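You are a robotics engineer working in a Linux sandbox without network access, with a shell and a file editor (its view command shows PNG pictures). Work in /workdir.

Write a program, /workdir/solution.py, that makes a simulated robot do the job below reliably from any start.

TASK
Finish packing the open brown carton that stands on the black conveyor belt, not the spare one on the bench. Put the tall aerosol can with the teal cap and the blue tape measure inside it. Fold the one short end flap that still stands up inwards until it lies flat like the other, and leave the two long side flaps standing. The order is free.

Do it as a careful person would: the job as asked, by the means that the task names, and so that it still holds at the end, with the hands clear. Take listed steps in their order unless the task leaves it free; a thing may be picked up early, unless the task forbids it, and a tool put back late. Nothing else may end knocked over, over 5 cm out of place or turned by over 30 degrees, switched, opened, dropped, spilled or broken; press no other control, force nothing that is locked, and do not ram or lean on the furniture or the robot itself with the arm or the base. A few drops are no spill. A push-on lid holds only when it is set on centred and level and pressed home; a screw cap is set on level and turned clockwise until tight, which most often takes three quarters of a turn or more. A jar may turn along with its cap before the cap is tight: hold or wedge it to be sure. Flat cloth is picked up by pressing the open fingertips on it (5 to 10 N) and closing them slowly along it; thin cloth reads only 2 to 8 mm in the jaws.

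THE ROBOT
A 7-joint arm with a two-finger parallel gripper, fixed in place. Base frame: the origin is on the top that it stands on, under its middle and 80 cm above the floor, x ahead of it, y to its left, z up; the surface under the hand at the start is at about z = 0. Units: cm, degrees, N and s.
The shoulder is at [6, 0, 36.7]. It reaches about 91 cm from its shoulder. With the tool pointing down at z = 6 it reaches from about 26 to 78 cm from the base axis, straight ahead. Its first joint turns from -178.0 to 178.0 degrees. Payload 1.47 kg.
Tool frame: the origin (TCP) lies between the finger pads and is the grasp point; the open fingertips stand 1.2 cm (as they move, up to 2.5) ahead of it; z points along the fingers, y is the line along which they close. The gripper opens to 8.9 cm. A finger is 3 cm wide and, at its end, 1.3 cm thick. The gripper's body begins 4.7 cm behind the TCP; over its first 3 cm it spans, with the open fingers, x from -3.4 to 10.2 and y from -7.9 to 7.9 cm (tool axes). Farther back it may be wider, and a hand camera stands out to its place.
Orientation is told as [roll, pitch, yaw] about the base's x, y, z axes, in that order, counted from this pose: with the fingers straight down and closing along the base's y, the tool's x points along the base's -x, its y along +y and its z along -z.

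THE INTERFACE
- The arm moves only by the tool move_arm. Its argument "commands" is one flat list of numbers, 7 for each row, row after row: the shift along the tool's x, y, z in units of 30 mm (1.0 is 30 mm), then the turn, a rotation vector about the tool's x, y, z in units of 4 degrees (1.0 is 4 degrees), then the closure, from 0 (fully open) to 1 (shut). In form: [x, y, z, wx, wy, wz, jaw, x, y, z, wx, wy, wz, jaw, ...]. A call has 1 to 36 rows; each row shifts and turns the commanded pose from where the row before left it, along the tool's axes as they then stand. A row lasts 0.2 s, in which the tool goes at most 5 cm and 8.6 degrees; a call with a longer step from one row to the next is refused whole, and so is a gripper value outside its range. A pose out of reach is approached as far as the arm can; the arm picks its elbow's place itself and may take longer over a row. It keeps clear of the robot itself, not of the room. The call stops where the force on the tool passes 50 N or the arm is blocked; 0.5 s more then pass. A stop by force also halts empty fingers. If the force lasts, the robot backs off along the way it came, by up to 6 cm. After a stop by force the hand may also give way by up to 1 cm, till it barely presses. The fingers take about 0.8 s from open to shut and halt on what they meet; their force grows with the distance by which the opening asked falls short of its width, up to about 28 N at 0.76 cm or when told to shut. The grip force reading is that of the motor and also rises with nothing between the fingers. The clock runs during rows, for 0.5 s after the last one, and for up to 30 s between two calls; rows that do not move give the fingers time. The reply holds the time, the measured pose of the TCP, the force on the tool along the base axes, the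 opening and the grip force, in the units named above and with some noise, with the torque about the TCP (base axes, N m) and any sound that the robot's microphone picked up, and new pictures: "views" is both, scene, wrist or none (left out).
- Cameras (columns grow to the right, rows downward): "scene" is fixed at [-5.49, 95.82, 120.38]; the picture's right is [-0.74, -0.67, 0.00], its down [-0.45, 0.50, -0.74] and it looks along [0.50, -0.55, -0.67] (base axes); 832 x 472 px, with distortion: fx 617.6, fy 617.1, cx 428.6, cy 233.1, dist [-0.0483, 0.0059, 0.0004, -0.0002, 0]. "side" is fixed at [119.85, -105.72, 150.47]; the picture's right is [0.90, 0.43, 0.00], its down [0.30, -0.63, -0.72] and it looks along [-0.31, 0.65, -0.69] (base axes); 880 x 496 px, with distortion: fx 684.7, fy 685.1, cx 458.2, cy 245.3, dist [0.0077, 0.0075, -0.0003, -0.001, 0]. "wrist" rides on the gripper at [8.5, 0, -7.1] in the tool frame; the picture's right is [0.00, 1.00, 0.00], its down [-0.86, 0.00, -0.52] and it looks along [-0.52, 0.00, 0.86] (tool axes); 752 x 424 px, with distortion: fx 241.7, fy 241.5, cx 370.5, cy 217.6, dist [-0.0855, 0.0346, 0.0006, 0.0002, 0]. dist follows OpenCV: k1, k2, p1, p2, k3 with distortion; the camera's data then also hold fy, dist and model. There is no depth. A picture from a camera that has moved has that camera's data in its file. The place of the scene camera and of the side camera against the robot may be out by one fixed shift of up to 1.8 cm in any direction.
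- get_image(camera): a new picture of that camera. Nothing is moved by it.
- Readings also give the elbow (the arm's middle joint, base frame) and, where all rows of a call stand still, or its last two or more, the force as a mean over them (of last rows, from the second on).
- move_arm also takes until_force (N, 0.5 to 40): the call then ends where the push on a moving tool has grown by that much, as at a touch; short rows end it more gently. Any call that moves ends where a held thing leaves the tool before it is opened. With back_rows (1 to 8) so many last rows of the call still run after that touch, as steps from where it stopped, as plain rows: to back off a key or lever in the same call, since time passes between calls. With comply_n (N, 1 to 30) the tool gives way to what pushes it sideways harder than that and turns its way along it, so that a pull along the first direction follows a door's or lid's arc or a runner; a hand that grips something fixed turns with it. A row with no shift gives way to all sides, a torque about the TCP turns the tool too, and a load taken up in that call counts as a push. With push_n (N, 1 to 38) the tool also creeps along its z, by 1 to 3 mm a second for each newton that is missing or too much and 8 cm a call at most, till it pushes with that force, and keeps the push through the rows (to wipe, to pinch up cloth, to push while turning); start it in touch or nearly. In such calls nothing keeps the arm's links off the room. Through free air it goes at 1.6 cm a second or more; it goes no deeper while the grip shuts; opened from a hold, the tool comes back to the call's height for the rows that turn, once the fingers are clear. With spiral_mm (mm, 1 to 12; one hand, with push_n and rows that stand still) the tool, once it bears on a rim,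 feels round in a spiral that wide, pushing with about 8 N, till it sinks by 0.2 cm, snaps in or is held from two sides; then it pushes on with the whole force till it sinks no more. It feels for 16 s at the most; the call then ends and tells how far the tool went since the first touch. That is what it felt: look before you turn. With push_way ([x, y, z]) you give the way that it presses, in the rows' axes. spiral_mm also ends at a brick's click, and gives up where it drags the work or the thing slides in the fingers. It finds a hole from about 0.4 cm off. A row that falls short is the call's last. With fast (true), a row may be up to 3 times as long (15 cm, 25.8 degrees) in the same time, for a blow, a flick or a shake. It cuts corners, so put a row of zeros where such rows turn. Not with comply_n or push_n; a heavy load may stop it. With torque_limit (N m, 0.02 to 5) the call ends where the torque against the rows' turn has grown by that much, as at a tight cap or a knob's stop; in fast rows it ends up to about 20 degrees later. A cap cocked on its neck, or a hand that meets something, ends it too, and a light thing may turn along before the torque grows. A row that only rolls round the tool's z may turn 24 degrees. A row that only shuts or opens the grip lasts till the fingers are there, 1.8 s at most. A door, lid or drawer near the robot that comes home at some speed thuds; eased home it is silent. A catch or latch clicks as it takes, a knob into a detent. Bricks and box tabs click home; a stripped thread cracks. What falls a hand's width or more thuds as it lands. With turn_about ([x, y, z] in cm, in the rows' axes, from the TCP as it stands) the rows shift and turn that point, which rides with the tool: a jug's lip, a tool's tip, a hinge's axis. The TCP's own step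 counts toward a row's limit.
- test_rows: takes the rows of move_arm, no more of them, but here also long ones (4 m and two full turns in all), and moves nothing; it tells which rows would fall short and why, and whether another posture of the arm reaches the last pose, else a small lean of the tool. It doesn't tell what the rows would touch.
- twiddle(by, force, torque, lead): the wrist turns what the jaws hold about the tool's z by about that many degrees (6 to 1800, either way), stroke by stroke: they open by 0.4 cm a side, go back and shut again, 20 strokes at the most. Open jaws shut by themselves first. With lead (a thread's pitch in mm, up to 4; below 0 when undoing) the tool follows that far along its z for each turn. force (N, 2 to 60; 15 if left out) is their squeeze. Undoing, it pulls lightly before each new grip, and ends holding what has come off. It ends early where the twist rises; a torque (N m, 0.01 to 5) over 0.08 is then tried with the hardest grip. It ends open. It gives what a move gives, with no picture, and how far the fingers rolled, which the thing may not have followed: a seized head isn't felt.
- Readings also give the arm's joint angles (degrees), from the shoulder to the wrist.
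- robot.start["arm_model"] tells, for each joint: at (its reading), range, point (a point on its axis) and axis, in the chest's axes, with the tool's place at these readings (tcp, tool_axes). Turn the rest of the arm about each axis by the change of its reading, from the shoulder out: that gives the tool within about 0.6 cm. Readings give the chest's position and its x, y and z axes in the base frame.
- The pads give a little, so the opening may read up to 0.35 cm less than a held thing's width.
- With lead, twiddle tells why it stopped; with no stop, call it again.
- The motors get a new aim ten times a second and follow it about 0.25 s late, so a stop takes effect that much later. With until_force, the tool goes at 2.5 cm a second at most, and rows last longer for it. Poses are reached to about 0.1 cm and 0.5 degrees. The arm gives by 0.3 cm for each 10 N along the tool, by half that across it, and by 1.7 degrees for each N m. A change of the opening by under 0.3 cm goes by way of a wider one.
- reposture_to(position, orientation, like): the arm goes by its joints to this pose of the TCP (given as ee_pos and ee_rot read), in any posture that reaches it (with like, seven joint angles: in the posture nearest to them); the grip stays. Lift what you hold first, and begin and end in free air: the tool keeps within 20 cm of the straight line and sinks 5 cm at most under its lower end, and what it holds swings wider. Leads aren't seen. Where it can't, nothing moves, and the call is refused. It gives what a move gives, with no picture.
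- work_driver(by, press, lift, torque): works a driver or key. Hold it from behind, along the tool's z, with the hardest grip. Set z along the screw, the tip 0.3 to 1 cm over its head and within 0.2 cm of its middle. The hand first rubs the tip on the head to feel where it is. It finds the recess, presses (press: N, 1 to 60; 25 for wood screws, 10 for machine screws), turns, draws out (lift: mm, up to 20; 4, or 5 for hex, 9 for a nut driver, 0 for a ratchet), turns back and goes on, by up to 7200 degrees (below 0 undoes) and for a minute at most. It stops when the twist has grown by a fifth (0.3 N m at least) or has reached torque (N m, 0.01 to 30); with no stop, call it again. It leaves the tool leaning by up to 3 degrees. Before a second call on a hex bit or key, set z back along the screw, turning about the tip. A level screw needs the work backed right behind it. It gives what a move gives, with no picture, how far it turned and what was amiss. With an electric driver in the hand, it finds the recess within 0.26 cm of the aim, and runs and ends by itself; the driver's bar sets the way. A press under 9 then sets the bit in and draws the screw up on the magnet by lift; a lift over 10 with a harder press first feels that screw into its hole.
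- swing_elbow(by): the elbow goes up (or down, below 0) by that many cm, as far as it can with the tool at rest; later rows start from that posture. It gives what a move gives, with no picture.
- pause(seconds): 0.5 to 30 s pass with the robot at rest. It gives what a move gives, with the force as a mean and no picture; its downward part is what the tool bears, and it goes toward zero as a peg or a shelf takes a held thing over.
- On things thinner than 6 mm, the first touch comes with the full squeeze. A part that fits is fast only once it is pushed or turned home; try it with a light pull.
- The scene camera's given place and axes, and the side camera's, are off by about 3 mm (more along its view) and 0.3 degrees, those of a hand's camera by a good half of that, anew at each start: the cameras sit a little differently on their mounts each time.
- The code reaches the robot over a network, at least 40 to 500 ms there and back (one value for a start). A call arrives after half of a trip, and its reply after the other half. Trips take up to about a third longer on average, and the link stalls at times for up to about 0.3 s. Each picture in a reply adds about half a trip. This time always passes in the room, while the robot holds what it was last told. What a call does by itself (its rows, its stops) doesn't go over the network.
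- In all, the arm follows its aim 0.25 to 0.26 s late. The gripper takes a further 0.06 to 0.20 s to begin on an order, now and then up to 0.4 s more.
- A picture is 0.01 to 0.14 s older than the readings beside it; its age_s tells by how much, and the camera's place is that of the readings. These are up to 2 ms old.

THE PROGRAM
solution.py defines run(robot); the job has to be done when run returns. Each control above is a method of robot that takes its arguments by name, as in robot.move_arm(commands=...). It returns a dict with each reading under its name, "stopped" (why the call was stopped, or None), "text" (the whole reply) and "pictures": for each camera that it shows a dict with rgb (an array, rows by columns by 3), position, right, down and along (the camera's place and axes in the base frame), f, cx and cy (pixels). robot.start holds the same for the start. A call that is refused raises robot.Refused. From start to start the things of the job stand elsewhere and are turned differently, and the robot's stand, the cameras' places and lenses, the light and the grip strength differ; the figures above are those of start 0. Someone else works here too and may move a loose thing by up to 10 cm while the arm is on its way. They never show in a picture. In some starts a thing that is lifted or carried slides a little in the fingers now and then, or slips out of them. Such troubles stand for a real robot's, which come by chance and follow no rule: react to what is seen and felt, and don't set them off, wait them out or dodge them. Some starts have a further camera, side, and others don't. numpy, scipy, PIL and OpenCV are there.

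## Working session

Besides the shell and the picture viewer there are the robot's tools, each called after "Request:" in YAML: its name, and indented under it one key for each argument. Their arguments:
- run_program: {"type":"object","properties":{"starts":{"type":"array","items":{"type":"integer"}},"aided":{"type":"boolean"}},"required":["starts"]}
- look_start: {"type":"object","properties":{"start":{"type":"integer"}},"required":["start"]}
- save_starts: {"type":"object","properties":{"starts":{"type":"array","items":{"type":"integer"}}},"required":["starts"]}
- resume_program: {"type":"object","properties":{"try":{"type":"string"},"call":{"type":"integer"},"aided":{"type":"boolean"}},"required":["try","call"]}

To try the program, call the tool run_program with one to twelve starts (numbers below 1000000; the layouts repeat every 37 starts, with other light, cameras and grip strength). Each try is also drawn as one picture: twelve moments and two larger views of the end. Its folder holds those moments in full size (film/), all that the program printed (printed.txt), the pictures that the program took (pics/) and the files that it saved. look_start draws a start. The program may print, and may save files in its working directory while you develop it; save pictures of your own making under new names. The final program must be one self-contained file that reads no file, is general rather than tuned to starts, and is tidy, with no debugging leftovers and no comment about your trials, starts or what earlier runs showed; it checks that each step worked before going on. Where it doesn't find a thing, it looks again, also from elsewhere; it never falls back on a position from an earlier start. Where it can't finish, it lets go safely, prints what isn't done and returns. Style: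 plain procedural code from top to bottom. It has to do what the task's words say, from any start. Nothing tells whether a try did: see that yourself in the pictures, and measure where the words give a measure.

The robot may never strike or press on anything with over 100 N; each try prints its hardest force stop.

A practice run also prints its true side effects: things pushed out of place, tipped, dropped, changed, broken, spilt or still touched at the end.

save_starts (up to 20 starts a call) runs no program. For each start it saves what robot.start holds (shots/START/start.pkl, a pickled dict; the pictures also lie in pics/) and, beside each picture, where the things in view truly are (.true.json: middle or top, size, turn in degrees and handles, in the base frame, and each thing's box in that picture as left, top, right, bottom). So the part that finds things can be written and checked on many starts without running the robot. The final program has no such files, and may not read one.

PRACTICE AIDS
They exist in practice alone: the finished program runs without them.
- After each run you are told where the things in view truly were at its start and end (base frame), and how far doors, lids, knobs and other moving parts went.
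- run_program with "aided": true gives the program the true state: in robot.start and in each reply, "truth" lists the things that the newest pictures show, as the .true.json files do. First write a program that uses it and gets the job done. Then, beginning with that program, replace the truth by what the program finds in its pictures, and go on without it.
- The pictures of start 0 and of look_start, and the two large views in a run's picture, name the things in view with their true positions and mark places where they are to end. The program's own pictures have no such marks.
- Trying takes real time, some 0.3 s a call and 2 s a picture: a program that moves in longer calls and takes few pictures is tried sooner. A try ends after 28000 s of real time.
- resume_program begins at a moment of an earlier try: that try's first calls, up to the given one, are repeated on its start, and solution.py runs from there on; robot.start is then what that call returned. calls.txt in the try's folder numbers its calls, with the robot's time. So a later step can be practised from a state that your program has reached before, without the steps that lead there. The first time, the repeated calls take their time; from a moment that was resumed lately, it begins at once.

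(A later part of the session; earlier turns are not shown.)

```bash
cd /workdir && sed -n 930,1380p solution.py
```

```text
        spots = [spot for spot in spot_thing(views, name, ground, front)
                 if reach(spot) < 100 and distance_to_boxes(spot, fixture_boxes(cell)) > 1]
        if any(find_at(cell, name, spot) for spot in spots[:4]):
            return True
    return False


def thing_stays(cell, name):
    """See from where the hand is that a thing has not left its place, if that place is in sight."""
    known, views = cell["things"][name], [look(cell)]
    if fit_thing(views, name, [known], 0, 0)[0] is None:
        return True
    like, frame = fit_thing(views, name, [known], 4, 20)
    return (like or 0) > 0.3 and norm(frame[0] - known[0]) < 1.0


# ---------------------------------------------------------------- picking and placing

def held_width(held):
    return 2 * extent(held[0], held[1][1], [0, 1, 0])


def gap_to_goods(cell, postures, body):
    return (distance_to_goods(cell, sphere_centres(postures, body)) - body[:, 4]).min((1, 2))


def grip_height(name, axes, pointing):
    """How far over a thing's middle the TCP goes.

    The grip is as deep as the palm and the ground allow, but stays above the rim of the can's cap,
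    where the fingertips would prise it off.
    """
    if stands_on_end(name, axes):
        return HALF[name][2] - 4 - 2 / pointing[..., 2]
    lowest = 0.0 if name == "can" else 2.4 - extent(name, axes, UP)
    return np.maximum((3.9 - extent(name, axes, pointing)) / pointing[..., 2], lowest)


def plan_grasp(cell, name):
    """A way down onto a thing that stands or lies there. The hand leans only where it has to."""
    middle, axes = frame = cell["things"][name]
    sides = heading(axes[:, max(k for k in range(3) if abs(axes[2, k]) < 0.7)])
    boxes, rise = obstacles(cell, but=name), np.linspace(0, 1, 6)
    body = body_spheres(FULL_OPENING)
    load = spheres([(0, *to_world(frame, [a, b]), radius) for a, b, radius in thing_capsules(name)])

    def grip(spin, lean):
        yaw = bearing(middle) + spin
        if not stands_on_end(name, axes):
            yaw = sides + 90 * np.round((yaw - sides) / 90)
        rotation = hand(yaw, lean, yaw)
        return middle + vec(0, 0, grip_height(name, axes, rotation[..., 2])), rotation

    def shifts(drift):
        return apply(turn(2, bearing(middle)), vec(-drift * rise ** 3, 0, 20 * rise))

    def path_of(spin, lean, drift):
        position, rotation = grip(spin, lean)
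        return position + shifts(drift), rotation

    def rate(postures, spin, lean, drift):
        width = 2 * extent(name, axes, grip(spin, lean)[1][..., 1])
        lifted = load[:, 1:4] + shifts(drift[:, None])[:, 2:, None]
        gap = np.minimum(clearance(postures, body, boxes).min(1), distance_to_boxes(lifted, boxes).min((1, 2)))
        room = np.minimum(gap, gap_to_goods(cell, postures[:, :4], body))
        cost = 0.06 * np.abs(lean) + 0.12 * drift + 0.6 * width + 0.002 * np.abs(spin)
        return cost - 0.4 * np.minimum(room, 3) - 2 * np.minimum(room, 0.5), np.maximum(-1 - gap, width - 7.5)

    return plan(path_of, rate, [-180, -50, 0], [180, 50, 12])


def is_hemmed_in(cell, grasp):
    return grasp is None or gap_to_goods(cell, grasp["postures"][None, :4], body_spheres(FULL_OPENING))[0] < -0.5


def draw_clear(cell, name):
    """Set the shut fingertips on a lying thing and draw it to where there is more room. Tells whether it was tried."""
    middle, axes = cell["things"][name]
    boxes, body = obstacles(cell, but=name), body_spheres(0)
    shifts = vec(np.array([0, 0, 0, 2, 4, 6, 6]), 0, np.array([20, 4, 0, 0, 0, 0, 20]))

    def room_at(points):
        edge = to_local(cell["station"], points)[..., 1] - BENCH_FRONT
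        return np.minimum(np.minimum(distance_to_goods(cell, points), distance_to_boxes(points, boxes)), edge)

    def path_of(toward, spin, lean):
        rotation = hand(bearing(middle) + spin, lean, bearing(middle))
        tips = middle + extent(name, axes, UP) * UP + apply(turn(2, toward), shifts)
        return tips - 2.4 * rotation[..., 2], rotation

    def rate(postures, toward, spin, lean):
        room = room_at(middle + apply(turn(2, toward[:, None]), shifts[2:6]))
        gap = np.minimum(clearance(postures, body, boxes).min(1), gap_to_goods(cell, postures[:, 1:6], body))
        return 0.03 * np.abs(lean) - room.mean(1) - np.minimum(gap, 1.5), room[:, 0] + 1 - room[:, -1]

    way = plan(path_of, rate, [-180, -165, -30], [180, 165, 45])
    if way is None:
        return False
    set_opening(cell, 0)
    path = way["path"]
    if travel(cell, way["postures"][0]):
        (start, rotation), end = path[2], path[5][0]
        if move(cell, path[:2], until_force=5) and not move(cell, [(start - UP, rotation)], step=0.25, until_force=3):
            move(cell, [(cell["aim"][0] + end - start, rotation)], step=0.3, push_n=8)
        move(cell, [(cell["aim"][0] + 4 * UP, rotation), path[-1]], step=2)
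    return True


def plan_setting(cell, held, frame, area, height, judge_spot):
    """A way down from a height that sets a held thing within an area (two corners) of a frame, as low as the arm gets.

    judge_spot(postures, body, x, y) gives a further cost and gap.
    """
    name, in_hand = held
    boxes, body = obstacles(cell, but=name), body_spheres(min(held_width(held) + 1.5, FULL_OPENING), held)
    resting = cell["things"][name][1]
    camera_side = heading((resting @ in_hand[1].T)[:, 0])
    rise = np.linspace(0, 1, 8) ** 1.3

    def path_of(x, y, fall, spin, lean, toward, entry):
        spot = to_world(frame, vec(x, y, fall))
        azimuth = bearing(spot)
        axes = turn(2, azimuth + spin - camera_side) @ resting
        axes = tip_over(entry * rise ** 2, azimuth) @ tip_over(lean, azimuth + toward) @ axes
        middle = spot + vec(0, 0, extent(name, axes, UP) + rise * (height - fall))
        return compose((middle, axes), invert(in_hand))

    def rate(postures, x, y, fall, spin, lean, toward, entry):
        cost, gap = judge_spot(postures, body, x, y)
        gap = np.minimum(gap, clearance(postures, body, boxes).min(1))
        awkward = 0.04 * np.abs(lean) + (0.05 if name == "can" else 0.01) * entry
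        return cost + fall + awkward - 1.5 * np.minimum(gap, 2.2), 0.9 - gap

    most = 5 if stands_on_end(name, resting) else 30
    return plan(path_of, rate, [*area[0], 0, -165, -most, -90, 0], [*area[1], 0.7 * height, 165, most, 90, height],
                broods=12, rounds=18)


def plan_packing(cell, held):
    """The tape measure goes to one side of the opening, to leave room for the can."""
    floor = compose(cell["carton"]["frame"], ((-5.7, 0, CARTON_FLOOR), np.eye(3)))
    aside = 0.3 if held[0] == "tape measure" else 0.0
    return plan_setting(cell, held, floor, [(-9.5, -9.5), (9.5, 9.5)], 42.5,
                        lambda postures, body, x, y: (-aside * np.minimum(np.hypot(x, y), 6), 10))


def plan_parking(cell, held):
    """A free place on the front of the bench where a thing can be gripped anew from straight above."""
    bench = compose(cell["station"], ((0, BENCH_FRONT, BENCH_Z), np.eye(3)))

    def judge_spot(postures, body, x, y):
        return 0.2 * np.abs(reach(to_world(bench, vec(x, y, 0))) - 60), gap_to_goods(cell, postures[:, :5], body) + 0.5

    return plan_setting(cell, held, bench, [(-40, 6), (60, 24)], 20, judge_spot)


def pick(cell, name, grasp, watchful):
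    """Take a thing up; if `watchful`, see on the way down that it stays. Tells whether it is in the hand."""
    if not travel(cell, grasp["postures"][-1]):
        return False
    path = grasp["path"]
    held = name, compose(invert(path[0]), cell["things"][name])
    if all((not watchful or thing_stays(cell, name)) and move(cell, stage, until_force=6)
           for stage in (path[:1:-1], path[1::-1])):
        set_opening(cell, 0)
        if abs(cell["width"] - held_width(held)) < 0.9:
            cell["held"] = held
        else:
            set_opening(cell, FULL_OPENING)
    rise_along(cell, path)
    return cell["held"] is not None


def rise_along(cell, path):
    """Go to the top of a path that leads upward, also where a held thing is lost on the way."""
    for _ in range(2):
        if move(cell, [pose for pose in path if pose[0][2] > cell["pose"][0][2] + 1], step=1.2):
            break


def set_down(cell, path, beyond=1.5):
    """From the top of a path: lower the held thing till it bears or is so far beyond the end, let go and come up."""
    name, in_hand = held = cell["held"]
    bottom, axes = path[0]
    above = [pose for pose in path[::-1] if pose[0][2] > bottom[2] + 3] + [(bottom + 2.5 * UP, axes)]
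    if move(cell, above, until_force=5):
        move(cell, [(bottom - beyond * UP, axes)], step=0.25, until_force=2)
    if cell["held"] and cell["pose"][0][2] < bottom[2] + 6.5:
        cell["things"][name] = compose(cell["pose"], in_hand)
        cell["held"] = None
        set_opening(cell, held_width(held) + 1.5)
    rise_along(cell, path)


def put_in(cell):
    """Carry the held thing over the carton and set it down inside."""
    for _ in range(4):
        way = plan_packing(cell, cell["held"])
        if way and carton_stays(cell, way["postures"][-1]) and cell["held"]:
            set_down(cell, way["path"], 1.5 if way["choices"][2] < 1.2 else 0)
        if not cell["held"]:
            break


def put_down(cell, way):
    if way and travel(cell, way["postures"][-1]):
        set_down(cell, way["path"])


def let_go(cell, grasp):
    """Empty the hand safely: on a free part of the bench, else where the thing was taken, else straight below."""
    put_down(cell, plan_parking(cell, cell["held"]))
    if cell["held"]:
        put_down(cell, grasp)
    if cell["held"]:
        top = position, axes = cell["aim"]
        move(cell, [(position * [1, 1, 0], axes)], until_force=3)
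        cell["held"] = None
        set_opening(cell, FULL_OPENING)
        move(cell, [top])


def pack(cell, name):
    """Get a thing into the carton, starting anew where it is missed or lost. Tells whether it was seen inside."""
    missed_at = np.inf
    for _ in range(12):
        set_opening(cell, FULL_OPENING)
        if not (find_thing(cell, name) or find_thing(cell, name)):
            return False
        if is_inside(cell, name):
            return True
        middle, axes = cell["things"][name]
        grasp, missed = plan_grasp(cell, name), norm(missed_at - middle) < 0.6
        if not is_upright(axes) and (missed or is_hemmed_in(cell, grasp)) and draw_clear(cell, name):
            continue
        if grasp is None or not pick(cell, name, grasp, watchful=not missed):
            missed_at = middle
        elif reach(middle) > 68 and cell["pose"][1][2, 2] > -np.cos(np.radians(10)):
            put_down(cell, plan_parking(cell, cell["held"]))
        if cell["held"]:
            put_in(cell)
        if cell["held"]:
            let_go(cell, grasp)
    return find_inside(cell, name)


# ---------------------------------------------------------------- sliding the carton and folding its flap

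def plan_sliding(cell, flap, goal=None):
    """A way to pinch a standing flap and slide the carton well within reach, or as near to a goal frame as it gets."""
    carton, station = cell["carton"], cell["station"]
    origin, axes = carton["frame"]
    hinge, fixtures = flap_frame(carton, flap), fixture_boxes(cell)
    own = carton_boxes(dict(carton, frame=BASE))
    body, part = body_spheres(3.5), np.array([0, 0, 0.2, 0.4, 0.6, 0.8, 1, 1])
    outline = np.unique(box_points((0, 0, 0.5), (18, 12, 0), 9), axis=0)
    sides = [((30, y, 0), (70, 10, 5)) for y in (-FRAME_Y - 11.5, FRAME_Y + 11.5)]
    bounds = [[box(station, *limit)] for limit in TENSIONERS + sides + [SPARE_CARTON]] + [fixtures[:len(STAND)]]
    margins = [min(distance_to_boxes(to_world(carton["frame"], outline), bound).min() - 0.5, 2) for bound in bounds]

    def frames(x, y, spin, part):
        return origin + vec(x * part, y * part, 0), turn(2, spin * part) @ axes

    def path_of(along, bite, side, lean, x, y, spin, share):
        rotation = hand(np.where(side < 0, -90, 90), lean, 90)
        position = vec(0, along, FLAP_WIDTH - bite) - 8 * rotation[..., 2] * np.array([1, 0, 0, 0, 0, 0, 0, 1])[:, None]
        on_carton = compose(invert(carton["frame"]), compose(hinge, (position, rotation)))
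        return compose(frames(x, y, spin, share * part), on_carton)

    def rate(postures, along, bite, side, lean, x, y, spin, share):
        places, turns = frames(x[:, None], y[:, None], spin[:, None], share[:, None] * part)
        centres = sphere_centres(postures, body)
        riding = (centres - places[..., None, :]) @ turns
        gap = np.minimum(distance_to_boxes(centres, fixtures) - 2, distance_to_boxes(riding, own)) - body[:, 4]
        arm_of_grip, length = to_world(hinge, vec(0, along, 0)) - origin, np.hypot(x, y)
        lever = np.abs(np.cross(arm_of_grip, vec(x, y, 0))[:, 2]) / (length + 0.1)
        cost = 0.1 * lever + 0.02 * np.abs(lean) - 0.8 * bite + 1.5 * (1 - share) * (length + 0.4 * np.abs(spin))
        shortfall = 0.7 - gap.min((1, 2))
        if goal is None:
            swept = placed(frames(x[:, None], y[:, None], spin[:, None], np.linspace(0.1, 1, 10)), outline)
            for bound, margin in zip(bounds, margins):
                shortfall = np.maximum(shortfall, margin - distance_to_boxes(swept, bound).min((1, 2)))
            shortfall = np.maximum(shortfall, BELT_X[0] + 10 - to_local(station, places[:, -1])[:, 0])
            cost += 0.6 * (reach(places[:, -1] - 6 * turns[:, -1, :, 0]) - 47).clip(0)
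            cost += 0.03 * length + 0.06 * np.abs(spin)
        return cost, shortfall

    span = FLAPS[flap][2] - 2
    low, high = [-60, -60, -60, 1], [60, 60, 60, 1]
    if goal is not None:
        change = [*(goal[0] - origin)[:2], wrap(heading(goal[1][:, 0]) - heading(axes[:, 0]))]
        low, high = [*change, 0.4], [*change, 1]
    way = plan(path_of, rate, [-span, 1.6, -1, -65, *low], [span, 3.2, 1, 65, *high], broods=16, rounds=24)
    return way and dict(way, flap=flap, shift=way["choices"][4:6], share=way["choices"][7])


def best_sliding(cell, goal, flaps):
    ways = [plan_sliding(cell, flap, goal) for flap in flaps if abs(cell["carton"]["tilts"][flap]) < 35]
    return min(filter(None, ways), key=lambda way: way["cost"], default=None)


def drag(cell, path, flap):
    """With a flap pinched, take the carton along a path and leave that flap upright."""
    grip = compose(invert(cell["aim"]), cell["carton"]["frame"])
    move(cell, path, step=0.6, until_force=20)
    (x, y, _), axes = compose(cell["aim"], grip)
    place_carton(cell, dict(cell["carton"], frame=(vec(x, y, cell["station"][0][2]), turn(2, heading(axes[:, 0])))))
    on_flap = compose(invert(flap_frame(cell["carton"], flap)), cell["aim"])
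    if abs(cell["carton"]["tilts"][flap]) > 6:
        cell["carton"]["tilts"][flap] = 0
        move(cell, [compose(flap_frame(cell["carton"], flap), on_flap)], step=0.4, until_force=20)


def slide_carton(cell, goal=None, flaps=(*SIDE_FLAPS, END_FLAP)):
    """Slide the carton by one of its flaps, then see where it has got to. Tells whether there was a way to try."""
    way = best_sliding(cell, goal, flaps)
    if way is None or (goal is None and norm(way["shift"]) < 4):
        return False
    set_opening(cell, 4.5)
    if not carton_stays(cell, way["postures"][0]):
        return True
    cell["home"] = cell["home"] or cell["carton"]["frame"]
    if move(cell, way["path"][:2], until_force=5):
        set_opening(cell, 0)
        if 0.15 < cell["width"] < 1:
            drag(cell, way["path"][2:-1], way["flap"])
        set_opening(cell, 3.5)
    position, rotation = cell["aim"]
    move(cell, [(position - 8 * rotation[:, 2], rotation)], step=1.5)
    find_carton(cell)
    return True


def plan_fold(cell):
    """A way for the shut fingertips to come down behind the end flap and lay it over, round its hinge."""
    carton = cell["carton"]
    hinge = compose(carton["frame"], (FLAPS[END_FLAP][0], np.eye(3)))
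    boxes, body = obstacles(cell, flaps=(0, 1, 3)), body_spheres(0)
    standing = carton_boxes(carton, [END_FLAP])[-1:]
    first = carton["tilts"][END_FLAP] - 22
    angles = np.radians(np.r_[first, np.linspace(first, 90, 8), 90])
    lift = np.r_[7, np.zeros(8), 17]

    def path_of(along, radius, spin, lean, toward, back):
        azimuth = bearing(hinge[0])
        rotation = hand(azimuth + spin, lean, azimuth + toward)
        tip = to_world(hinge, vec(radius * np.sin(angles), along, radius * np.cos(angles) + lift))
        tip = tip - back[..., None] * lift[:, None] * (turn(2, azimuth) @ [1, 0, 0])
        under = 0.25 + 1.5 * np.abs(rotation[..., 2, 0]) + 1.3 * np.abs(rotation[..., 2, 1])
        return tip - 2.4 * rotation[..., 2] + vec(0, 0, under * np.sin(angles).clip(0)), rotation

    def rate(postures, along, radius, spin, lean, toward, back):
        behind = clearance(postures[:, :2], body, standing).min(1) + 0.5
        gap = np.minimum(clearance(postures, body, boxes).min(1), behind)
        return 0.04 * np.abs(lean) + 0.05 * np.abs(along) + 0.3 * np.abs(radius - 8.5) - np.minimum(gap, 3), 1.2 - gap

    return plan(path_of, rate, [-8, 7, -165, -50, -90, 0], [8, 9.8, 165, 50, 90, 0.6], broods=12, rounds=18)


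def fold(cell):
    """Lay the end flap flat and press it a little farther, as card springs back. Then see how it lies."""
    way = plan_fold(cell)
    set_opening(cell, 0)
    if way is None or not carton_stays(cell, way["postures"][0]):
        return
    path = way["path"]
    flat, axes = path[-2]
    if move(cell, path[:-2], until_force=8):
        move(cell, [(flat, axes), (flat - 0.8 * UP, axes)], step=0.12, until_force=2.5)
        move(cell, [(cell["aim"][0] + UP, axes)], step=0.12)
        cell["carton"]["tilts"][END_FLAP] = 90
    move(cell, [(cell["aim"][0] + 3 * UP, axes), path[-1]], step=2)
    find_carton(cell)


def can_work_here(cell):
    """Whether the flap can be folded and both things set right down on the carton's floor where it stands."""
    trial = dict(cell, things={})
    for name in HALF:
        trial["things"][name] = BASE
        held = name, invert((grip_height(name, BASE[1], -UP) * UP, DOWNWARD))
        way = plan_packing(trial, held)
        if way is None or way["choices"][2] > 2:
            return False
        trial["things"][name] = compose(way["path"][0], held[1])
    return plan_fold(trial) is not None


# ---------------------------------------------------------------- the job

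def is_folded(cell):
    return abs(cell["carton"]["tilts"][END_FLAP] - 90) < 10


def is_away(cell):
    return cell["home"] is not None and displacement(cell["home"], cell["carton"]["frame"]) > 2.5


def bring_within_reach(cell):
    for _ in range(4):
        if can_work_here(cell) or not slide_carton(cell):
            break


def fold_flap(cell):
    for _ in range(4):
        if not is_folded(cell):
            fold(cell)


def leaning_flaps(cell, degrees):
    return [flap for flap in SIDE_FLAPS if abs(cell["carton"]["tilts"][flap]) > degrees]


def straighten_flaps(cell):
    for flap in leaning_flaps(cell, 10):
        slide_carton(cell, cell["carton"]["frame"], [flap])


def needs_end_flap(cell):
    """Whether the side flaps will not do as handles to slide the carton back."""
    way = best_sliding(cell, cell["home"], SIDE_FLAPS)
    return way is None or way["share"] < 0.95


def slide_back(cell):
    for _ in range(5):
        if is_away(cell):
            slide_carton(cell, cell["home"])


def run(robot):
    cell = {"robot": robot, "jaw": 0.0, "held": None, "station": None, "carton": None, "home": None, "things": {},
            "free": np.zeros(GRID_SIZE, bool)}
    note(cell, robot.start)
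    if not (find_station(cell) and find_carton(cell)):
        print("Not done: the carton on the conveyor was not found, so nothing is packed or folded.")
        return

    bring_within_reach(cell)
    faults = [f"the {name} was not seen in the carton" for name in HALF if not pack(cell, name)]
    if not (is_away(cell) and needs_end_flap(cell)):
        fold_flap(cell)
    slide_back(cell)
    fold_flap(cell)
    straighten_flaps(cell)

    faults += ["the end flap does not lie flat"] * (not is_folded(cell))
    faults += ["a side flap does not stand"] * bool(leaning_flaps(cell, 20))
    faults += ["the carton is not back in its place"] * int(is_away(cell))
    print("Not done: " + "; ".join(faults) + "." if faults else "Done: both things are packed and the flap lies flat.")
```

Request:
run_program:
  starts: [311,312,313,314,315,316,318,319,320,321,322,323]

```text
start 311: the program ran to its end; ended at 493 s after 229 calls; force stops 0; side effects: none; picture: runs/045_start311/film.png
truly, at the start (base frame, cm): contact cleaner can middle [64.6, -28.2, 7.5], turned 58.0 degrees; open carton top [28.2, 25.8, 0.8], turned -53.0 degrees; tape measure middle [29.8, -52.5, 2.7], turned -129.0 degrees; trailing flap of the open carton middle [17.5, 39.7, 30.9], turned to 3.0 degrees (shut 90.0, open 0.0); leading flap of the open carton middle [35.5, 16.3, 25.2], turned to 89.9 degrees (shut 90.0, open 0.0); front flap of the open carton middle [18.8, 18.6, 31.4], turned to -0.1 degrees (shut 90.0, open 0.0); lid middle [64.6, -28.2, 14.7], turned 58.0 degrees
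truly, at the end (base frame, cm): contact cleaner can middle [26.0, 33.6, 8.9], turned -85.0 degrees; tape measure middle [29.4, 26.2, 4.1], turned 9.0 degrees; trailing flap of the open carton middle [20.8, 35.4, 25.1], turned to 90.1 degrees (shut 90.0, open 0.0); front flap of the open carton middle [18.8, 18.6, 31.4], turned to -0.1 degrees (shut 90.0, open 0.0); arm tip roller middle [46.7, 46.7, 49.5], turned to -0.0 degrees (shut 0.0, open 360.0); back flap of the open carton middle [37.8, 33.2, 31.4], turned to -3.0 degrees (shut 90.0, open 0.0); leading flap of the open carton middle [35.5, 16.3, 25.2], turned to 89.5 degrees (shut 90.0, open 0.0)
truly, parts that move: trailing flap of the open carton turns from 90 (shut) to 0 (open) degrees: 3 at the start, 3 to 94.2 on the way, 90.1 at the end; leading flap of the open carton turns from 90 (shut) to 0 (open) degrees: 89.9 at the start, 89.5 to 89.9 on the way, 89.5 at the end; front flap of the open carton turns from 90 (shut) to 0 (open) degrees: -0.1 at the start, -0.1 to -0.1 on the way, -0.1 at the end; start button slides from 0 (shut) to 5 (open) mm: -0 at the start, -0 to -0 on the way, -0 at the end; main switch turns from 0 (shut) to 90 (open) degrees: 90 at the start, 90 to 90 on the way, 90 at the end; back flap of the open carton turns from 90 (shut) to 0 (open) degrees: -3 at the start, -3 to -3 on the way, -3 at the end; stop button slides from 0 (shut) to 5 (open) mm: -0 at the start, -0 to -0 on the way, -0 at the end; reset button slides from 0 (shut) to 5 (open) mm: -0 at the start, -0 to -0 on the way, -0 at the end
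The tape measure slipped out of the fingers.
The can slipped out of the fingers.
Done: both things are packed and the flap lies flat.

start 312: the program ran to its end; ended at 348 s after 176 calls; force stops 0; side effects: none; picture: runs/045_start312/film.png
truly, at the start (base frame, cm): contact cleaner can middle [68.9, -16.6, 7.5], turned -79.0 degrees; open carton top [46.1, 40.6, 0.8], turned 68.0 degrees; tape measure middle [33.6, -44.3, 2.7], turned -2.0 degrees; trailing flap of the open carton middle [39.4, 24.4, 30.9], turned to 3.0 degrees (shut 90.0, open 0.0)
truly, at the end (base frame, cm): contact cleaner can middle [46.2, 36.3, 8.9], turned 71.0 degrees; open carton top [46.1, 40.6, 0.8], turned 68.0 degrees; trailing flap of the open carton middle [41.5, 29.4, 25.1], turned to 90.1 degrees (shut 90.0, open 0.0); arm tip roller middle [50.3, 50.3, 49.5], turned to -0.0 degrees (shut 0.0, open 360.0); back flap of the open carton middle [34.9, 45.2, 31.4], turned to -3.0 degrees (shut 90.0, open 0.0); front flap of the open carton middle [57.2, 36.0, 31.4], turned to -2.0 degrees (shut 90.0, open 0.0); folding arm middle [62.7, 62.7, 58.6], turned to -0.0 degrees (shut 0.0, open 70.0); leading flap of the open carton middle [50.7, 51.7, 25.2], turned to 89.5 degrees (shut 90.0, open 0.0); lid middle [46.2, 36.3, 16.1], turned 71.0 degrees
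truly, parts that move: trailing flap of the open carton turns from 90 (shut) to 0 (open) degrees: 3 at the start, 3 to 94.8 on the way, 90.1 at the end; front flap of the open carton turns from 90 (shut) to 0 (open) degrees: -2 at the start, -2 to -2 on the way, -2 at the end; main switch turns from 0 (shut) to 90 (open) degrees: 90 at the start, 90 to 90 on the way, 90 at the end; arm tip roller turns from 0 (shut) to 360 (open) degrees: -0 at the start, -0 to -0 on the way, -0 at the end; back flap of the open carton turns from 90 (shut) to 0 (open) degrees: -3 at the start, -3 to -3 on the way, -3 at the end; start button slides from 0 (shut) to 5 (open) mm: -0 at the start, -0 to -0 on the way, -0 at the end; air valve turns from 0 (shut) to 90 (open) degrees: 90 at the start, 90 to 90 on the way, 90 at the end; stop button slides from 0 (shut) to 5 (open) mm: -0 at the start, -0 to -0 on the way, -0 at the end
Done: both things are packed and the flap lies flat.

start 313: the program ran to its end; ended at 392 s after 199 calls; force stops 0; side effects: none; picture: runs/045_start313/film.png
truly, at the start (base frame, cm): contact cleaner can middle [65.5, -24.3, 7.5], turned -175.0 degrees; open carton top [38.8, 34.7, 0.8], turned 180.0 degrees; tape measure middle [47.7, -47.1, 2.7], turned -34.0 degrees; trailing flap of the open carton middle [56.3, 34.6, 30.9], turned to 3.0 degrees (shut 90.0, open 0.0); back flap of the open carton middle [38.7, 22.6, 31.4], turned to -3.0 degrees (shut 90.0, open 0.0)
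truly, at the end (base frame, cm): contact cleaner can middle [41.2, 39.0, 8.9], turned 152.0 degrees; tape measure middle [40.3, 29.4, 4.1], turned 48.0 degrees; trailing flap of the open carton middle [50.9, 34.6, 25.1], turned to 90.1 degrees (shut 90.0, open 0.0); arm tip roller middle [50.3, 50.3, 49.5], turned to -0.0 degrees (shut 0.0, open 360.0); back flap of the open carton middle [38.8, 22.1, 31.3], turned to -7.0 degrees (shut 90.0, open 0.0); folding arm middle [62.7, 62.7, 58.6], turned to -0.0 degrees (shut 0.0, open 70.0); front flap of the open carton middle [38.9, 46.6, 31.4], turned to -1.8 degrees (shut 90.0, open 0.0); leading flap of the open carton middle [26.8, 34.7, 25.2], turned to 89.3 degrees (shut 90.0, open 0.0); lid middle [41.2, 39.0, 16.1], turned 152.0 degrees
truly, parts that move: trailing flap of the open carton turns from 90 (shut) to 0 (open) degrees: 3 at the start, 2.9 to 94.7 on the way, 90.1 at the end; back flap of the open carton turns from 90 (shut) to 0 (open) degrees: -3 at the start, -7 to -3 on the way, -7 at the end; stop button slides from 0 (shut) to 5 (open) mm: -0 at the start, -0 to -0 on the way, -0 at the end; reset button slides from 0 (shut) to 5 (open) mm: -0 at the start, -0 to -0 on the way, -0 at the end; start button slides from 0 (shut) to 5 (open) mm: -0 at the start, -0 to -0 on the way, -0 at the end; air valve turns from 0 (shut) to 90 (open) degrees: 90 at the start, 90 to 90 on the way, 90 at the end; main switch turns from 0 (shut) to 90 (open) degrees: 90 at the start, 90 to 90 on the way, 90 at the end; jog button slides from 0 (shut) to 5 (open) mm: -0 at the start, -0 to -0 on the way, -0 at the end
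The tape measure slipped out of the fingers.
Done: both things are packed and the flap lies flat.

start 314: the program ran to its end; ended at 539 s after 248 calls; force stops 0; side effects: none; picture: runs/045_start314/film.png
truly, at the start (base frame, cm): contact cleaner can middle [79.6, -11.5, 8.1], turned 88.0 degrees; tape measure middle [57.2, -10.2, 3.3], turned -85.0 degrees; trailing flap of the open carton middle [57.1, 47.1, 31.5], turned to 3.0 degrees (shut 90.0, open 0.0)
truly, at the end (base frame, cm): contact cleaner can middle [69.7, 45.6, 9.5], turned -86.0 degrees; tape measure middle [63.5, 38.0, 4.7], turned 39.0 degrees; trailing flap of the open carton middle [61.9, 45.9, 25.8], turned to 89.5 degrees (shut 90.0, open 0.0); front flap of the open carton middle [69.9, 30.6, 31.9], turned to -5.3 degrees (shut 90.0, open 0.0); back flap of the open carton middle [76.9, 54.0, 32.0], turned to -3.0 degrees (shut 90.0, open 0.0); leading flap of the open carton middle [85.0, 38.9, 25.8], turned to 89.3 degrees (shut 90.0, open 0.0); lid middle [69.7, 45.6, 16.7], turned -86.0 degrees
truly, parts that move: trailing flap of the open carton turns from 90 (shut) to 0 (open) degrees: 3 at the start, 0.1 to 93.5 on the way, 89.5 at the end; start button slides from 0 (shut) to 5 (open) mm: -0 at the start, -0 to -0 on the way, -0 at the end; stop button slides from 0 (shut) to 5 (open) mm: -0 at the start, -0 to -0 on the way, -0 at the end; main switch turns from 0 (shut) to 90 (open) degrees: 90 at the start, 90 to 90 on the way, 90 at the end; front flap of the open carton turns from 90 (shut) to 0 (open) degrees: -2 at the start, -5.8 to -2 on the way, -5.3 at the end; reset button slides from 0 (shut) to 5 (open) mm: -0 at the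 start, -0 to -0 on the way, -0 at the end; air valve turns from 0 (shut) to 90 (open) degrees: 90 at the start, 90 to 90 on the way, 90 at the end; jog button slides from 0 (shut) to 5 (open) mm: -0 at the start, -0 to -0 on the way, -0 at the end
Done: both things are packed and the flap lies flat.

start 315: the program ran to its end; ended at 376 s after 175 calls; force stops 0; side effects: none; picture: runs/045_start315/film.png
truly, at the start (base frame, cm): contact cleaner can middle [47.9, -31.5, 7.5], turned -56.0 degrees; open carton top [43.3, 44.4, 0.8], turned 1.0 degrees; tape measure middle [30.9, -52.2, 2.7], turned -46.0 degrees; trailing flap of the open carton middle [25.8, 44.0, 30.9], turned to 3.0 degrees (shut 90.0, open 0.0)
truly, at the end (base frame, cm): contact cleaner can middle [34.7, 47.5, 8.9], turned -64.0 degrees; open carton top [43.3, 44.4, 0.8], turned 1.0 degrees; tape measure middle [39.2, 39.3, 4.1], turned 70.0 degrees; trailing flap of the open carton middle [31.2, 44.1, 25.1], turned to 90.1 degrees (shut 90.0, open 0.0); arm tip roller middle [50.3, 50.3, 49.5], turned to -0.0 degrees (shut 0.0, open 360.0); front flap of the open carton middle [43.6, 32.4, 31.4], turned to -2.0 degrees (shut 90.0, open 0.0); back flap of the open carton middle [43.0, 56.5, 31.4], turned to -3.0 degrees (shut 90.0, open 0.0); folding arm middle [62.7, 62.7, 58.6], turned to -0.0 degrees (shut 0.0, open 70.0); leading flap of the open carton middle [55.3, 44.7, 25.2], turned to 89.5 degrees (shut 90.0, open 0.0); lid middle [34.7, 47.5, 16.1], turned -64.0 degrees
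truly, parts that move: trailing flap of the open carton turns from 90 (shut) to 0 (open) degrees: 3 at the start, 3 to 95 on the way, 90.1 at the end; front flap of the open carton turns from 90 (shut) to 0 (open) degrees: -2 at the start, -2 to -2 on the way, -2 at the end; start button slides from 0 (shut) to 5 (open) mm: -0 at the start, -0 to -0 on the way, -0 at the end; main switch turns from 0 (shut) to 90 (open) degrees: 90 at the start, 90 to 90 on the way, 90 at the end; stop button slides from 0 (shut) to 5 (open) mm: -0 at the start, -0 to -0 on the way, -0 at the end; air valve turns from 0 (shut) to 90 (open) degrees: 90 at the start, 90 to 90 on the way, 90 at the end; reset button slides from 0 (shut) to 5 (open) mm: -0 at the start, -0 to -0 on the way, -0 at the end; speed dial turns from 0 (shut) to 90 (open) degrees: 45 at the start, 45 to 45 on the way, 45 at the end
Done: both things are packed and the flap lies flat.

start 316: the program ran to its end; ended at 635 s after 261 calls; force stops 0; side effects: none; picture: runs/045_start316/film.png
truly, at the start (base frame, cm): contact cleaner can middle [88.9, -11.7, 8.1], turned 8.0 degrees; tape measure middle [53.4, -9.6, 3.3], turned -137.0 degrees; trailing flap of the open carton middle [57.8, 45.4, 31.5], turned to 3.0 degrees (shut 90.0, open 0.0)
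truly, at the end (base frame, cm): contact cleaner can middle [64.9, 53.5, 9.5], turned 152.0 degrees; tape measure middle [56.7, 52.0, 3.0], turned -49.0 degrees; trailing flap of the open carton middle [61.8, 49.4, 25.8], turned to 89.6 degrees (shut 90.0, open 0.0); back flap of the open carton middle [61.9, 66.2, 32.0], turned to 1.7 degrees (shut 90.0, open 0.0); front flap of the open carton middle [78.8, 49.7, 32.0], turned to -1.6 degrees (shut 90.0, open 0.0); lid middle [64.9, 53.5, 16.7], turned 152.0 degrees
truly, parts that move: trailing flap of the open carton turns from 90 (shut) to 0 (open) degrees: 3 at the start, -9.5 to 95.4 on the way, 89.6 at the end; start button slides from 0 (shut) to 5 (open) mm: -0 at the start, -0 to -0 on the way, -0 at the end; stop button slides from 0 (shut) to 5 (open) mm: -0 at the start, -0 to -0 on the way, -0 at the end; main switch turns from 0 (shut) to 90 (open) degrees: 90 at the start, 90 to 90 on the way, 90 at the end; reset button slides from 0 (shut) to 5 (open) mm: -0 at the start, -0 to -0 on the way, -0 at the end; air valve turns from 0 (shut) to 90 (open) degrees: 90 at the start, 90 to 90 on the way, 90 at the end; jog button slides from 0 (shut) to 5 (open) mm: -0 at the start, -0 to -0 on the way, -0 at the end; speed dial turns from 0 (shut) to 90 (open) degrees: 45 at the start, 45 to 45 on the way, 45 at the end
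Done: both things are packed and the flap lies flat.

start 318: the program ran to its end; ended at 427 s after 210 calls; force stops 0; side effects: none; picture: runs/045_start318/film.png
truly, at the start (base frame, cm): contact cleaner can middle [58.3, -34.2, 7.5], turned -100.0 degrees; open carton top [30.7, 38.3, 0.8], turned 33.0 degrees; tape measure middle [43.2, -44.0, 2.7], turned -154.0 degrees; trailing flap of the open carton middle [16.0, 28.7, 30.9], turned to 3.0 degrees (shut 90.0, open 0.0); front flap of the open carton middle [37.3, 28.3, 31.4], turned to -2.0 degrees (shut 90.0, open 0.0); arm tip roller middle [50.3, 50.3, 49.5], turned to -0.0 degrees (shut 0.0, open 360.0); leading flap of the open carton middle [40.8, 44.9, 25.2], turned to 89.9 degrees (shut 90.0, open 0.0); back flap of the open carton middle [24.1, 48.5, 31.4], turned to -3.0 degrees (shut 90.0, open 0.0); folding arm middle [62.7, 62.7, 58.6], turned to -0.0 degrees (shut 0.0, open 70.0)
truly, at the end (base frame, cm): contact cleaner can middle [25.8, 37.8, 8.9], turned -139.0 degrees; tape measure middle [32.9, 31.4, 4.1], turned 167.0 degrees; trailing flap of the open carton middle [20.6, 31.7, 25.1], turned to 90.2 degrees (shut 90.0, open 0.0); front flap of the open carton middle [37.3, 28.3, 31.4], turned to -2.0 degrees (shut 90.0, open 0.0); back flap of the open carton middle [24.1, 48.5, 31.4], turned to -3.0 degrees (shut 90.0, open 0.0); arm tip roller middle [50.3, 50.3, 49.5], turned to -0.0 degrees (shut 0.0, open 360.0); leading flap of the open carton middle [40.8, 44.9, 25.2], turned to 89.5 degrees (shut 90.0, open 0.0); lid middle [25.8, 37.8, 16.1], turned -139.0 degrees
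truly, parts that move: trailing flap of the open carton turns from 90 (shut) to 0 (open) degrees: 3 at the start, 3 to 94.2 on the way, 90.2 at the end; front flap of the open carton turns from 90 (shut) to 0 (open) degrees: -2 at the start, -2 to -2 on the way, -2 at the end; arm tip roller turns from 0 (shut) to 360 (open) degrees: -0 at the start, -0 to -0 on the way, -0 at the end; leading flap of the open carton turns from 90 (shut) to 0 (open) degrees: 89.9 at the start, 89.5 to 89.9 on the way, 89.5 at the end; back flap of the open carton turns from 90 (shut) to 0 (open) degrees: -3 at the start, -3 to -3 on the way, -3 at the end; folding arm turns from 0 (shut) to 70 (open) degrees: -0 at the start, -0 to -0 on the way, -0 at the end; main switch turns from 0 (shut) to 90 (open) degrees: 90 at the start, 90 to 90 on the way, 90 at the end; air valve turns from 0 (shut) to 90 (open) degrees: 90 at the start, 90 to 90 on the way, 90 at the end
The tape measure slipped out of the fingers.
Done: both things are packed and the flap lies flat.

start 319: the program ran to its end; ended at 557 s after 247 calls; force stops 0; side effects: none; picture: runs/045_start319/film.png
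truly, at the start (base frame, cm): contact cleaner can middle [81.1, -20.2, 8.1], turned 173.0 degrees; tape measure middle [61.1, -14.6, 3.3], turned -51.0 degrees; trailing flap of the open carton middle [61.9, 55.7, 31.5], turned to 3.0 degrees (shut 90.0, open 0.0); front flap of the open carton middle [68.3, 35.5, 32.0], turned to -2.0 degrees (shut 90.0, open 0.0); leading flap of the spare carton middle [19.2, 52.0, 30.9], turned to 6.0 degrees (shut 90.0, open 0.0); front flap of the spare carton middle [2.0, 39.6, 31.3], turned to -6.0 degrees (shut 90.0, open 0.0)
truly, at the end (base frame, cm): contact cleaner can middle [73.7, 46.4, 9.5], turned -82.0 degrees; open carton top [75.8, 45.5, 1.4], turned -37.0 degrees; trailing flap of the open carton middle [66.2, 52.8, 25.8], turned to 89.5 degrees (shut 90.0, open 0.0); front flap of the open carton middle [68.5, 35.9, 32.0], turned to -2.3 degrees (shut 90.0, open 0.0); back flap of the open carton middle [83.1, 55.2, 32.0], turned to -3.0 degrees (shut 90.0, open 0.0); leading flap of the open carton middle [85.4, 38.2, 25.8], turned to 89.3 degrees (shut 90.0, open 0.0); lid middle [73.7, 46.4, 16.7], turned -82.0 degrees
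truly, parts that move: trailing flap of the open carton turns from 90 (shut) to 0 (open) degrees: 3 at the start, 3 to 94.1 on the way, 89.5 at the end; front flap of the open carton turns from 90 (shut) to 0 (open) degrees: -2 at the start, -2.7 to -1.5 on the way, -2.3 at the end; leading flap of the spare carton turns from 90 (shut) to 0 (open) degrees: 6 at the start, 6 to 6 on the way, 6 at the end; front flap of the spare carton turns from 90 (shut) to 0 (open) degrees: -6 at the start, -6 to -6 on the way, -6 at the end; leading flap of the open carton turns from 90 (shut) to 0 (open) degrees: 89.9 at the start, 89.3 to 89.9 on the way, 89.3 at the end; start button slides from 0 (shut) to 5 (open) mm: -0 at the start, -0 to -0 on the way, -0 at the end; stop button slides from 0 (shut) to 5 (open) mm: -0 at the start, -0 to -0 on the way, -0 at the end; main switch turns from 0 (shut) to 90 (open) degrees: 90 at the start, 90 to 90 on the way, 90 at the end
Done: both things are packed and the flap lies flat.

start 320: the program ran to its end; ended at 881 s after 461 calls; force stops 0; side effects: lube/cap was pushed out of place; lube/cap came off; lube/cap was dropped, not set down; picture: runs/045_start320/film.png
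truly, at the start (base frame, cm): contact cleaner can middle [68.8, -20.2, 7.5], turned -51.0 degrees; open carton top [29.4, 39.9, 0.8], turned 39.0 degrees; tape measure middle [51.9, -41.6, 2.7], turned -151.0 degrees; trailing flap of the open carton middle [15.8, 28.8, 30.9], turned to 3.0 degrees (shut 90.0, open 0.0); front flap of the open carton middle [37.0, 30.6, 31.4], turned to -2.0 degrees (shut 90.0, open 0.0); arm tip roller middle [50.3, 50.3, 49.5], turned to -0.0 degrees (shut 0.0, open 360.0); leading flap of the open carton middle [38.8, 47.5, 25.2], turned to 89.9 degrees (shut 90.0, open 0.0); back flap of the open carton middle [21.8, 49.3, 31.4], turned to -3.0 degrees (shut 90.0, open 0.0); folding arm middle [62.7, 62.7, 58.6], turned to -0.0 degrees (shut 0.0, open 70.0)
truly, at the end (base frame, cm): contact cleaner can middle [65.5, -29.5, 2.7], turned -20.0 degrees; tape measure middle [31.9, 33.8, 4.1], turned -49.0 degrees; trailing flap of the open carton middle [20.1, 32.3, 25.1], turned to 90.1 degrees (shut 90.0, open 0.0); front flap of the open carton middle [37.0, 30.6, 31.4], turned to -2.0 degrees (shut 90.0, open 0.0); back flap of the open carton middle [21.8, 49.3, 31.4], turned to -3.0 degrees (shut 90.0, open 0.0); arm tip roller middle [50.3, 50.3, 49.5], turned to -0.0 degrees (shut 0.0, open 360.0); leading flap of the open carton middle [38.8, 47.5, 25.2], turned to 89.5 degrees (shut 90.0, open 0.0)
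truly, parts that move: trailing flap of the open carton turns from 90 (shut) to 0 (open) degrees: 3 at the start, 3 to 93.9 on the way, 90.1 at the end; front flap of the open carton turns from 90 (shut) to 0 (open) degrees: -2 at the start, -2 to -2 on the way, -2 at the end; arm tip roller turns from 0 (shut) to 360 (open) degrees: -0 at the start, -0 to -0 on the way, -0 at the end; leading flap of the open carton turns from 90 (shut) to 0 (open) degrees: 89.9 at the start, 89.5 to 89.9 on the way, 89.5 at the end; back flap of the open carton turns from 90 (shut) to 0 (open) degrees: -3 at the start, -3 to -3 on the way, -3 at the end; folding arm turns from 0 (shut) to 70 (open) degrees: -0 at the start, -0 to -0 on the way, -0 at the end; main switch turns from 0 (shut) to 90 (open) degrees: 90 at the start, 90 to 90 on the way, 90 at the end; air valve turns from 0 (shut) to 90 (open) degrees: 90 at the start, 90 to 90 on the way, 90 at the end
The can slipped out of the fingers.
Not done: the can was not seen in the carton.

start 321: the program ran to its end; ended at 505 s after 227 calls; force stops 0; side effects: none; picture: runs/045_start321/film.png
truly, at the start (base frame, cm): contact cleaner can middle [62.9, -28.4, 7.5], turned -6.0 degrees; tape measure middle [34.8, -50.4, 2.7], turned -114.0 degrees; trailing flap of the open carton middle [33.8, 62.2, 30.9], turned to 3.0 degrees (shut 90.0, open 0.0); front flap of the open carton middle [32.0, 41.0, 31.4], turned to -2.0 degrees (shut 90.0, open 0.0); arm tip roller middle [50.3, 50.3, 49.5], turned to -0.0 degrees (shut 0.0, open 360.0); leading flap of the open carton middle [48.4, 36.5, 25.2], turned to 89.9 degrees (shut 90.0, open 0.0); back flap of the open carton middle [53.0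, 52.9, 31.4], turned to -3.0 degrees (shut 90.0, open 0.0)
truly, at the end (base frame, cm): contact cleaner can middle [41.0, 53.7, 8.9], turned -70.0 degrees; open carton top [42.6, 47.2, 0.8], turned -60.0 degrees; tape measure middle [36.3, 46.3, 4.1], turned -33.0 degrees; trailing flap of the open carton middle [36.5, 57.6, 25.2], turned to 89.7 degrees (shut 90.0, open 0.0); arm tip roller middle [50.3, 50.3, 49.5], turned to -0.0 degrees (shut 0.0, open 360.0); folding arm middle [62.7, 62.7, 58.6], turned to -0.0 degrees (shut 0.0, open 70.0); rear emergency stop middle [23.3, 87.7, 60.6], slid to 0.0 (shut 0.0, open 0.8); front flap of the open carton middle [32.3, 41.2, 31.4], turned to -1.1 degrees (shut 90.0, open 0.0); back flap of the open carton middle [53.0, 53.4, 31.4], turned to -3.1 degrees (shut 90.0, open 0.0); leading flap of the open carton middle [48.7, 36.8, 25.2], turned to 89.3 degrees (shut 90.0, open 0.0); lid middle [41.0, 53.7, 16.1], turned -70.0 degrees
truly, parts that move: trailing flap of the open carton turns from 90 (shut) to 0 (open) degrees: 3 at the start, 3 to 93.9 on the way, 89.7 at the end; front flap of the open carton turns from 90 (shut) to 0 (open) degrees: -2 at the start, -4 to -0.9 on the way, -1.1 at the end; arm tip roller turns from 0 (shut) to 360 (open) degrees: -0 at the start, -0 to -0 on the way, -0 at the end; leading flap of the open carton turns from 90 (shut) to 0 (open) degrees: 89.9 at the start, 89.3 to 89.9 on the way, 89.3 at the end; back flap of the open carton turns from 90 (shut) to 0 (open) degrees: -3 at the start, -3.1 to -3 on the way, -3.1 at the end; folding arm turns from 0 (shut) to 70 (open) degrees: -0 at the start, -0 to -0 on the way, -0 at the end; air valve turns from 0 (shut) to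 90 (open) degrees: 90 at the start, 90 to 90 on the way, 90 at the end; main switch turns from 0 (shut) to 90 (open) degrees: 90 at the start, 90 to 90 on the way, 90 at the end
Done: both things are packed and the flap lies flat.

start 322: the program ran to its end; ended at 368 s after 173 calls; force stops 0; side effects: none; picture: runs/045_start322/film.png
truly, at the start (base frame, cm): contact cleaner can middle [71.4, -16.1, 7.5], turned -92.0 degrees; tape measure middle [34.4, -55.2, 2.7], turned -87.0 degrees; trailing flap of the open carton middle [24.7, 31.0, 30.9], turned to 3.0 degrees (shut 90.0, open 0.0); front flap of the open carton middle [45.6, 34.8, 31.4], turned to -2.0 degrees (shut 90.0, open 0.0)
truly, at the end (base frame, cm): contact cleaner can middle [32.2, 43.5, 8.9], turned -143.0 degrees; tape measure middle [35.4, 33.4, 4.1], turned 84.0 degrees; trailing flap of the open carton middle [28.6, 34.8, 25.1], turned to 90.1 degrees (shut 90.0, open 0.0); arm tip roller middle [50.3, 50.3, 49.5], turned to -0.0 degrees (shut 0.0, open 360.0); back flap of the open carton middle [28.6, 51.9, 31.4], turned to -3.0 degrees (shut 90.0, open 0.0); front flap of the open carton middle [45.6, 34.8, 31.4], turned to -2.0 degrees (shut 90.0, open 0.0); leading flap of the open carton middle [45.7, 51.8, 25.2], turned to 89.5 degrees (shut 90.0, open 0.0); folding arm middle [62.7, 62.7, 58.6], turned to -0.0 degrees (shut 0.0, open 70.0)
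truly, parts that move: trailing flap of the open carton turns from 90 (shut) to 0 (open) degrees: 3 at the start, 3 to 93.6 on the way, 90.1 at the end; front flap of the open carton turns from 90 (shut) to 0 (open) degrees: -2 at the start, -2 to -2 on the way, -2 at the end; start button slides from 0 (shut) to 5 (open) mm: -0 at the start, -0 to -0 on the way, -0 at the end; stop button slides from 0 (shut) to 5 (open) mm: -0 at the start, -0 to -0 on the way, -0 at the end; main switch turns from 0 (shut) to 90 (open) degrees: 90 at the start, 90 to 90 on the way, 90 at the end; reset button slides from 0 (shut) to 5 (open) mm: -0 at the start, -0 to -0 on the way, -0 at the end; air valve turns from 0 (shut) to 90 (open) degrees: 90 at the start, 90 to 90 on the way, 90 at the end; jog button slides from 0 (shut) to 5 (open) mm: -0 at the start, -0 to -0 on the way, -0 at the end
Done: both things are packed and the flap lies flat.

start 323: the program ran to its end; ended at 433 s after 186 calls; force stops 0; side effects: none; picture: runs/045_start323/film.png
truly, at the start (base frame, cm): contact cleaner can middle [69.1, -23.0, 7.5], turned 169.0 degrees; open carton top [33.7, 39.7, 0.8], turned -46.0 degrees; tape measure middle [39.7, -42.3, 2.7], turned -162.0 degrees; trailing flap of the open carton middle [21.5, 52.2, 30.9], turned to 3.0 degrees (shut 90.0, open 0.0); front flap of the open carton middle [25.1, 31.3, 31.4], turned to -2.0 degrees (shut 90.0, open 0.0); arm tip roller middle [50.3, 50.3, 49.5], turned to -0.0 degrees (shut 0.0, open 360.0); back flap of the open carton middle [42.4, 48.1, 31.4], turned to -3.0 degrees (shut 90.0, open 0.0); leading flap of the open carton middle [42.2, 31.1, 25.2], turned to 89.9 degrees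 (shut 90.0, open 0.0); open carton middle [33.7, 39.7, 12.8], turned -46.0 degrees; folding arm middle [62.7, 62.7, 58.6], turned to -0.0 degrees (shut 0.0, open 70.0)
truly, at the end (base frame, cm): contact cleaner can middle [30.1, 40.7, 8.9], turned -9.0 degrees; tape measure middle [30.2, 49.3, 4.1], turned 157.0 degrees; trailing flap of the open carton middle [25.3, 48.3, 25.1], turned to 90.1 degrees (shut 90.0, open 0.0); arm tip roller middle [50.3, 50.3, 49.5], turned to -0.0 degrees (shut 0.0, open 360.0); front flap of the open carton middle [25.1, 31.3, 31.4], turned to -2.0 degrees (shut 90.0, open 0.0); back flap of the open carton middle [42.4, 48.2, 31.4], turned to -3.0 degrees (shut 90.0, open 0.0); rear emergency stop middle [23.3, 87.7, 60.6], slid to 0.0 (shut 0.0, open 0.8); leading flap of the open carton middle [42.2, 31.1, 25.2], turned to 89.4 degrees (shut 90.0, open 0.0); folding arm middle [62.7, 62.7, 58.6], turned to -0.0 degrees (shut 0.0, open 70.0); lid middle [30.1, 40.7, 16.1], turned -9.0 degrees
truly, parts that move: trailing flap of the open carton turns from 90 (shut) to 0 (open) degrees: 3 at the start, 3 to 94.9 on the way, 90.1 at the end; front flap of the open carton turns from 90 (shut) to 0 (open) degrees: -2 at the start, -2 to -2 on the way, -2 at the end; arm tip roller turns from 0 (shut) to 360 (open) degrees: -0 at the start, -0 to -0 on the way, -0 at the end; back flap of the open carton turns from 90 (shut) to 0 (open) degrees: -3 at the start, -3 to -3 on the way, -3 at the end; leading flap of the open carton turns from 90 (shut) to 0 (open) degrees: 89.9 at the start, 89.4 to 89.9 on the way, 89.4 at the end; folding arm turns from 0 (shut) to 70 (open) degrees: -0 at the start, -0 to -0 on the way, -0 at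 the end; air valve turns from 0 (shut) to 90 (open) degrees: 90 at the start, 90 to 90 on the way, 90 at the end; main switch turns from 0 (shut) to 90 (open) degrees: 90 at the start, 90 to 90 on the way, 90 at the end
Done: both things are packed and the flap lies flat.
```

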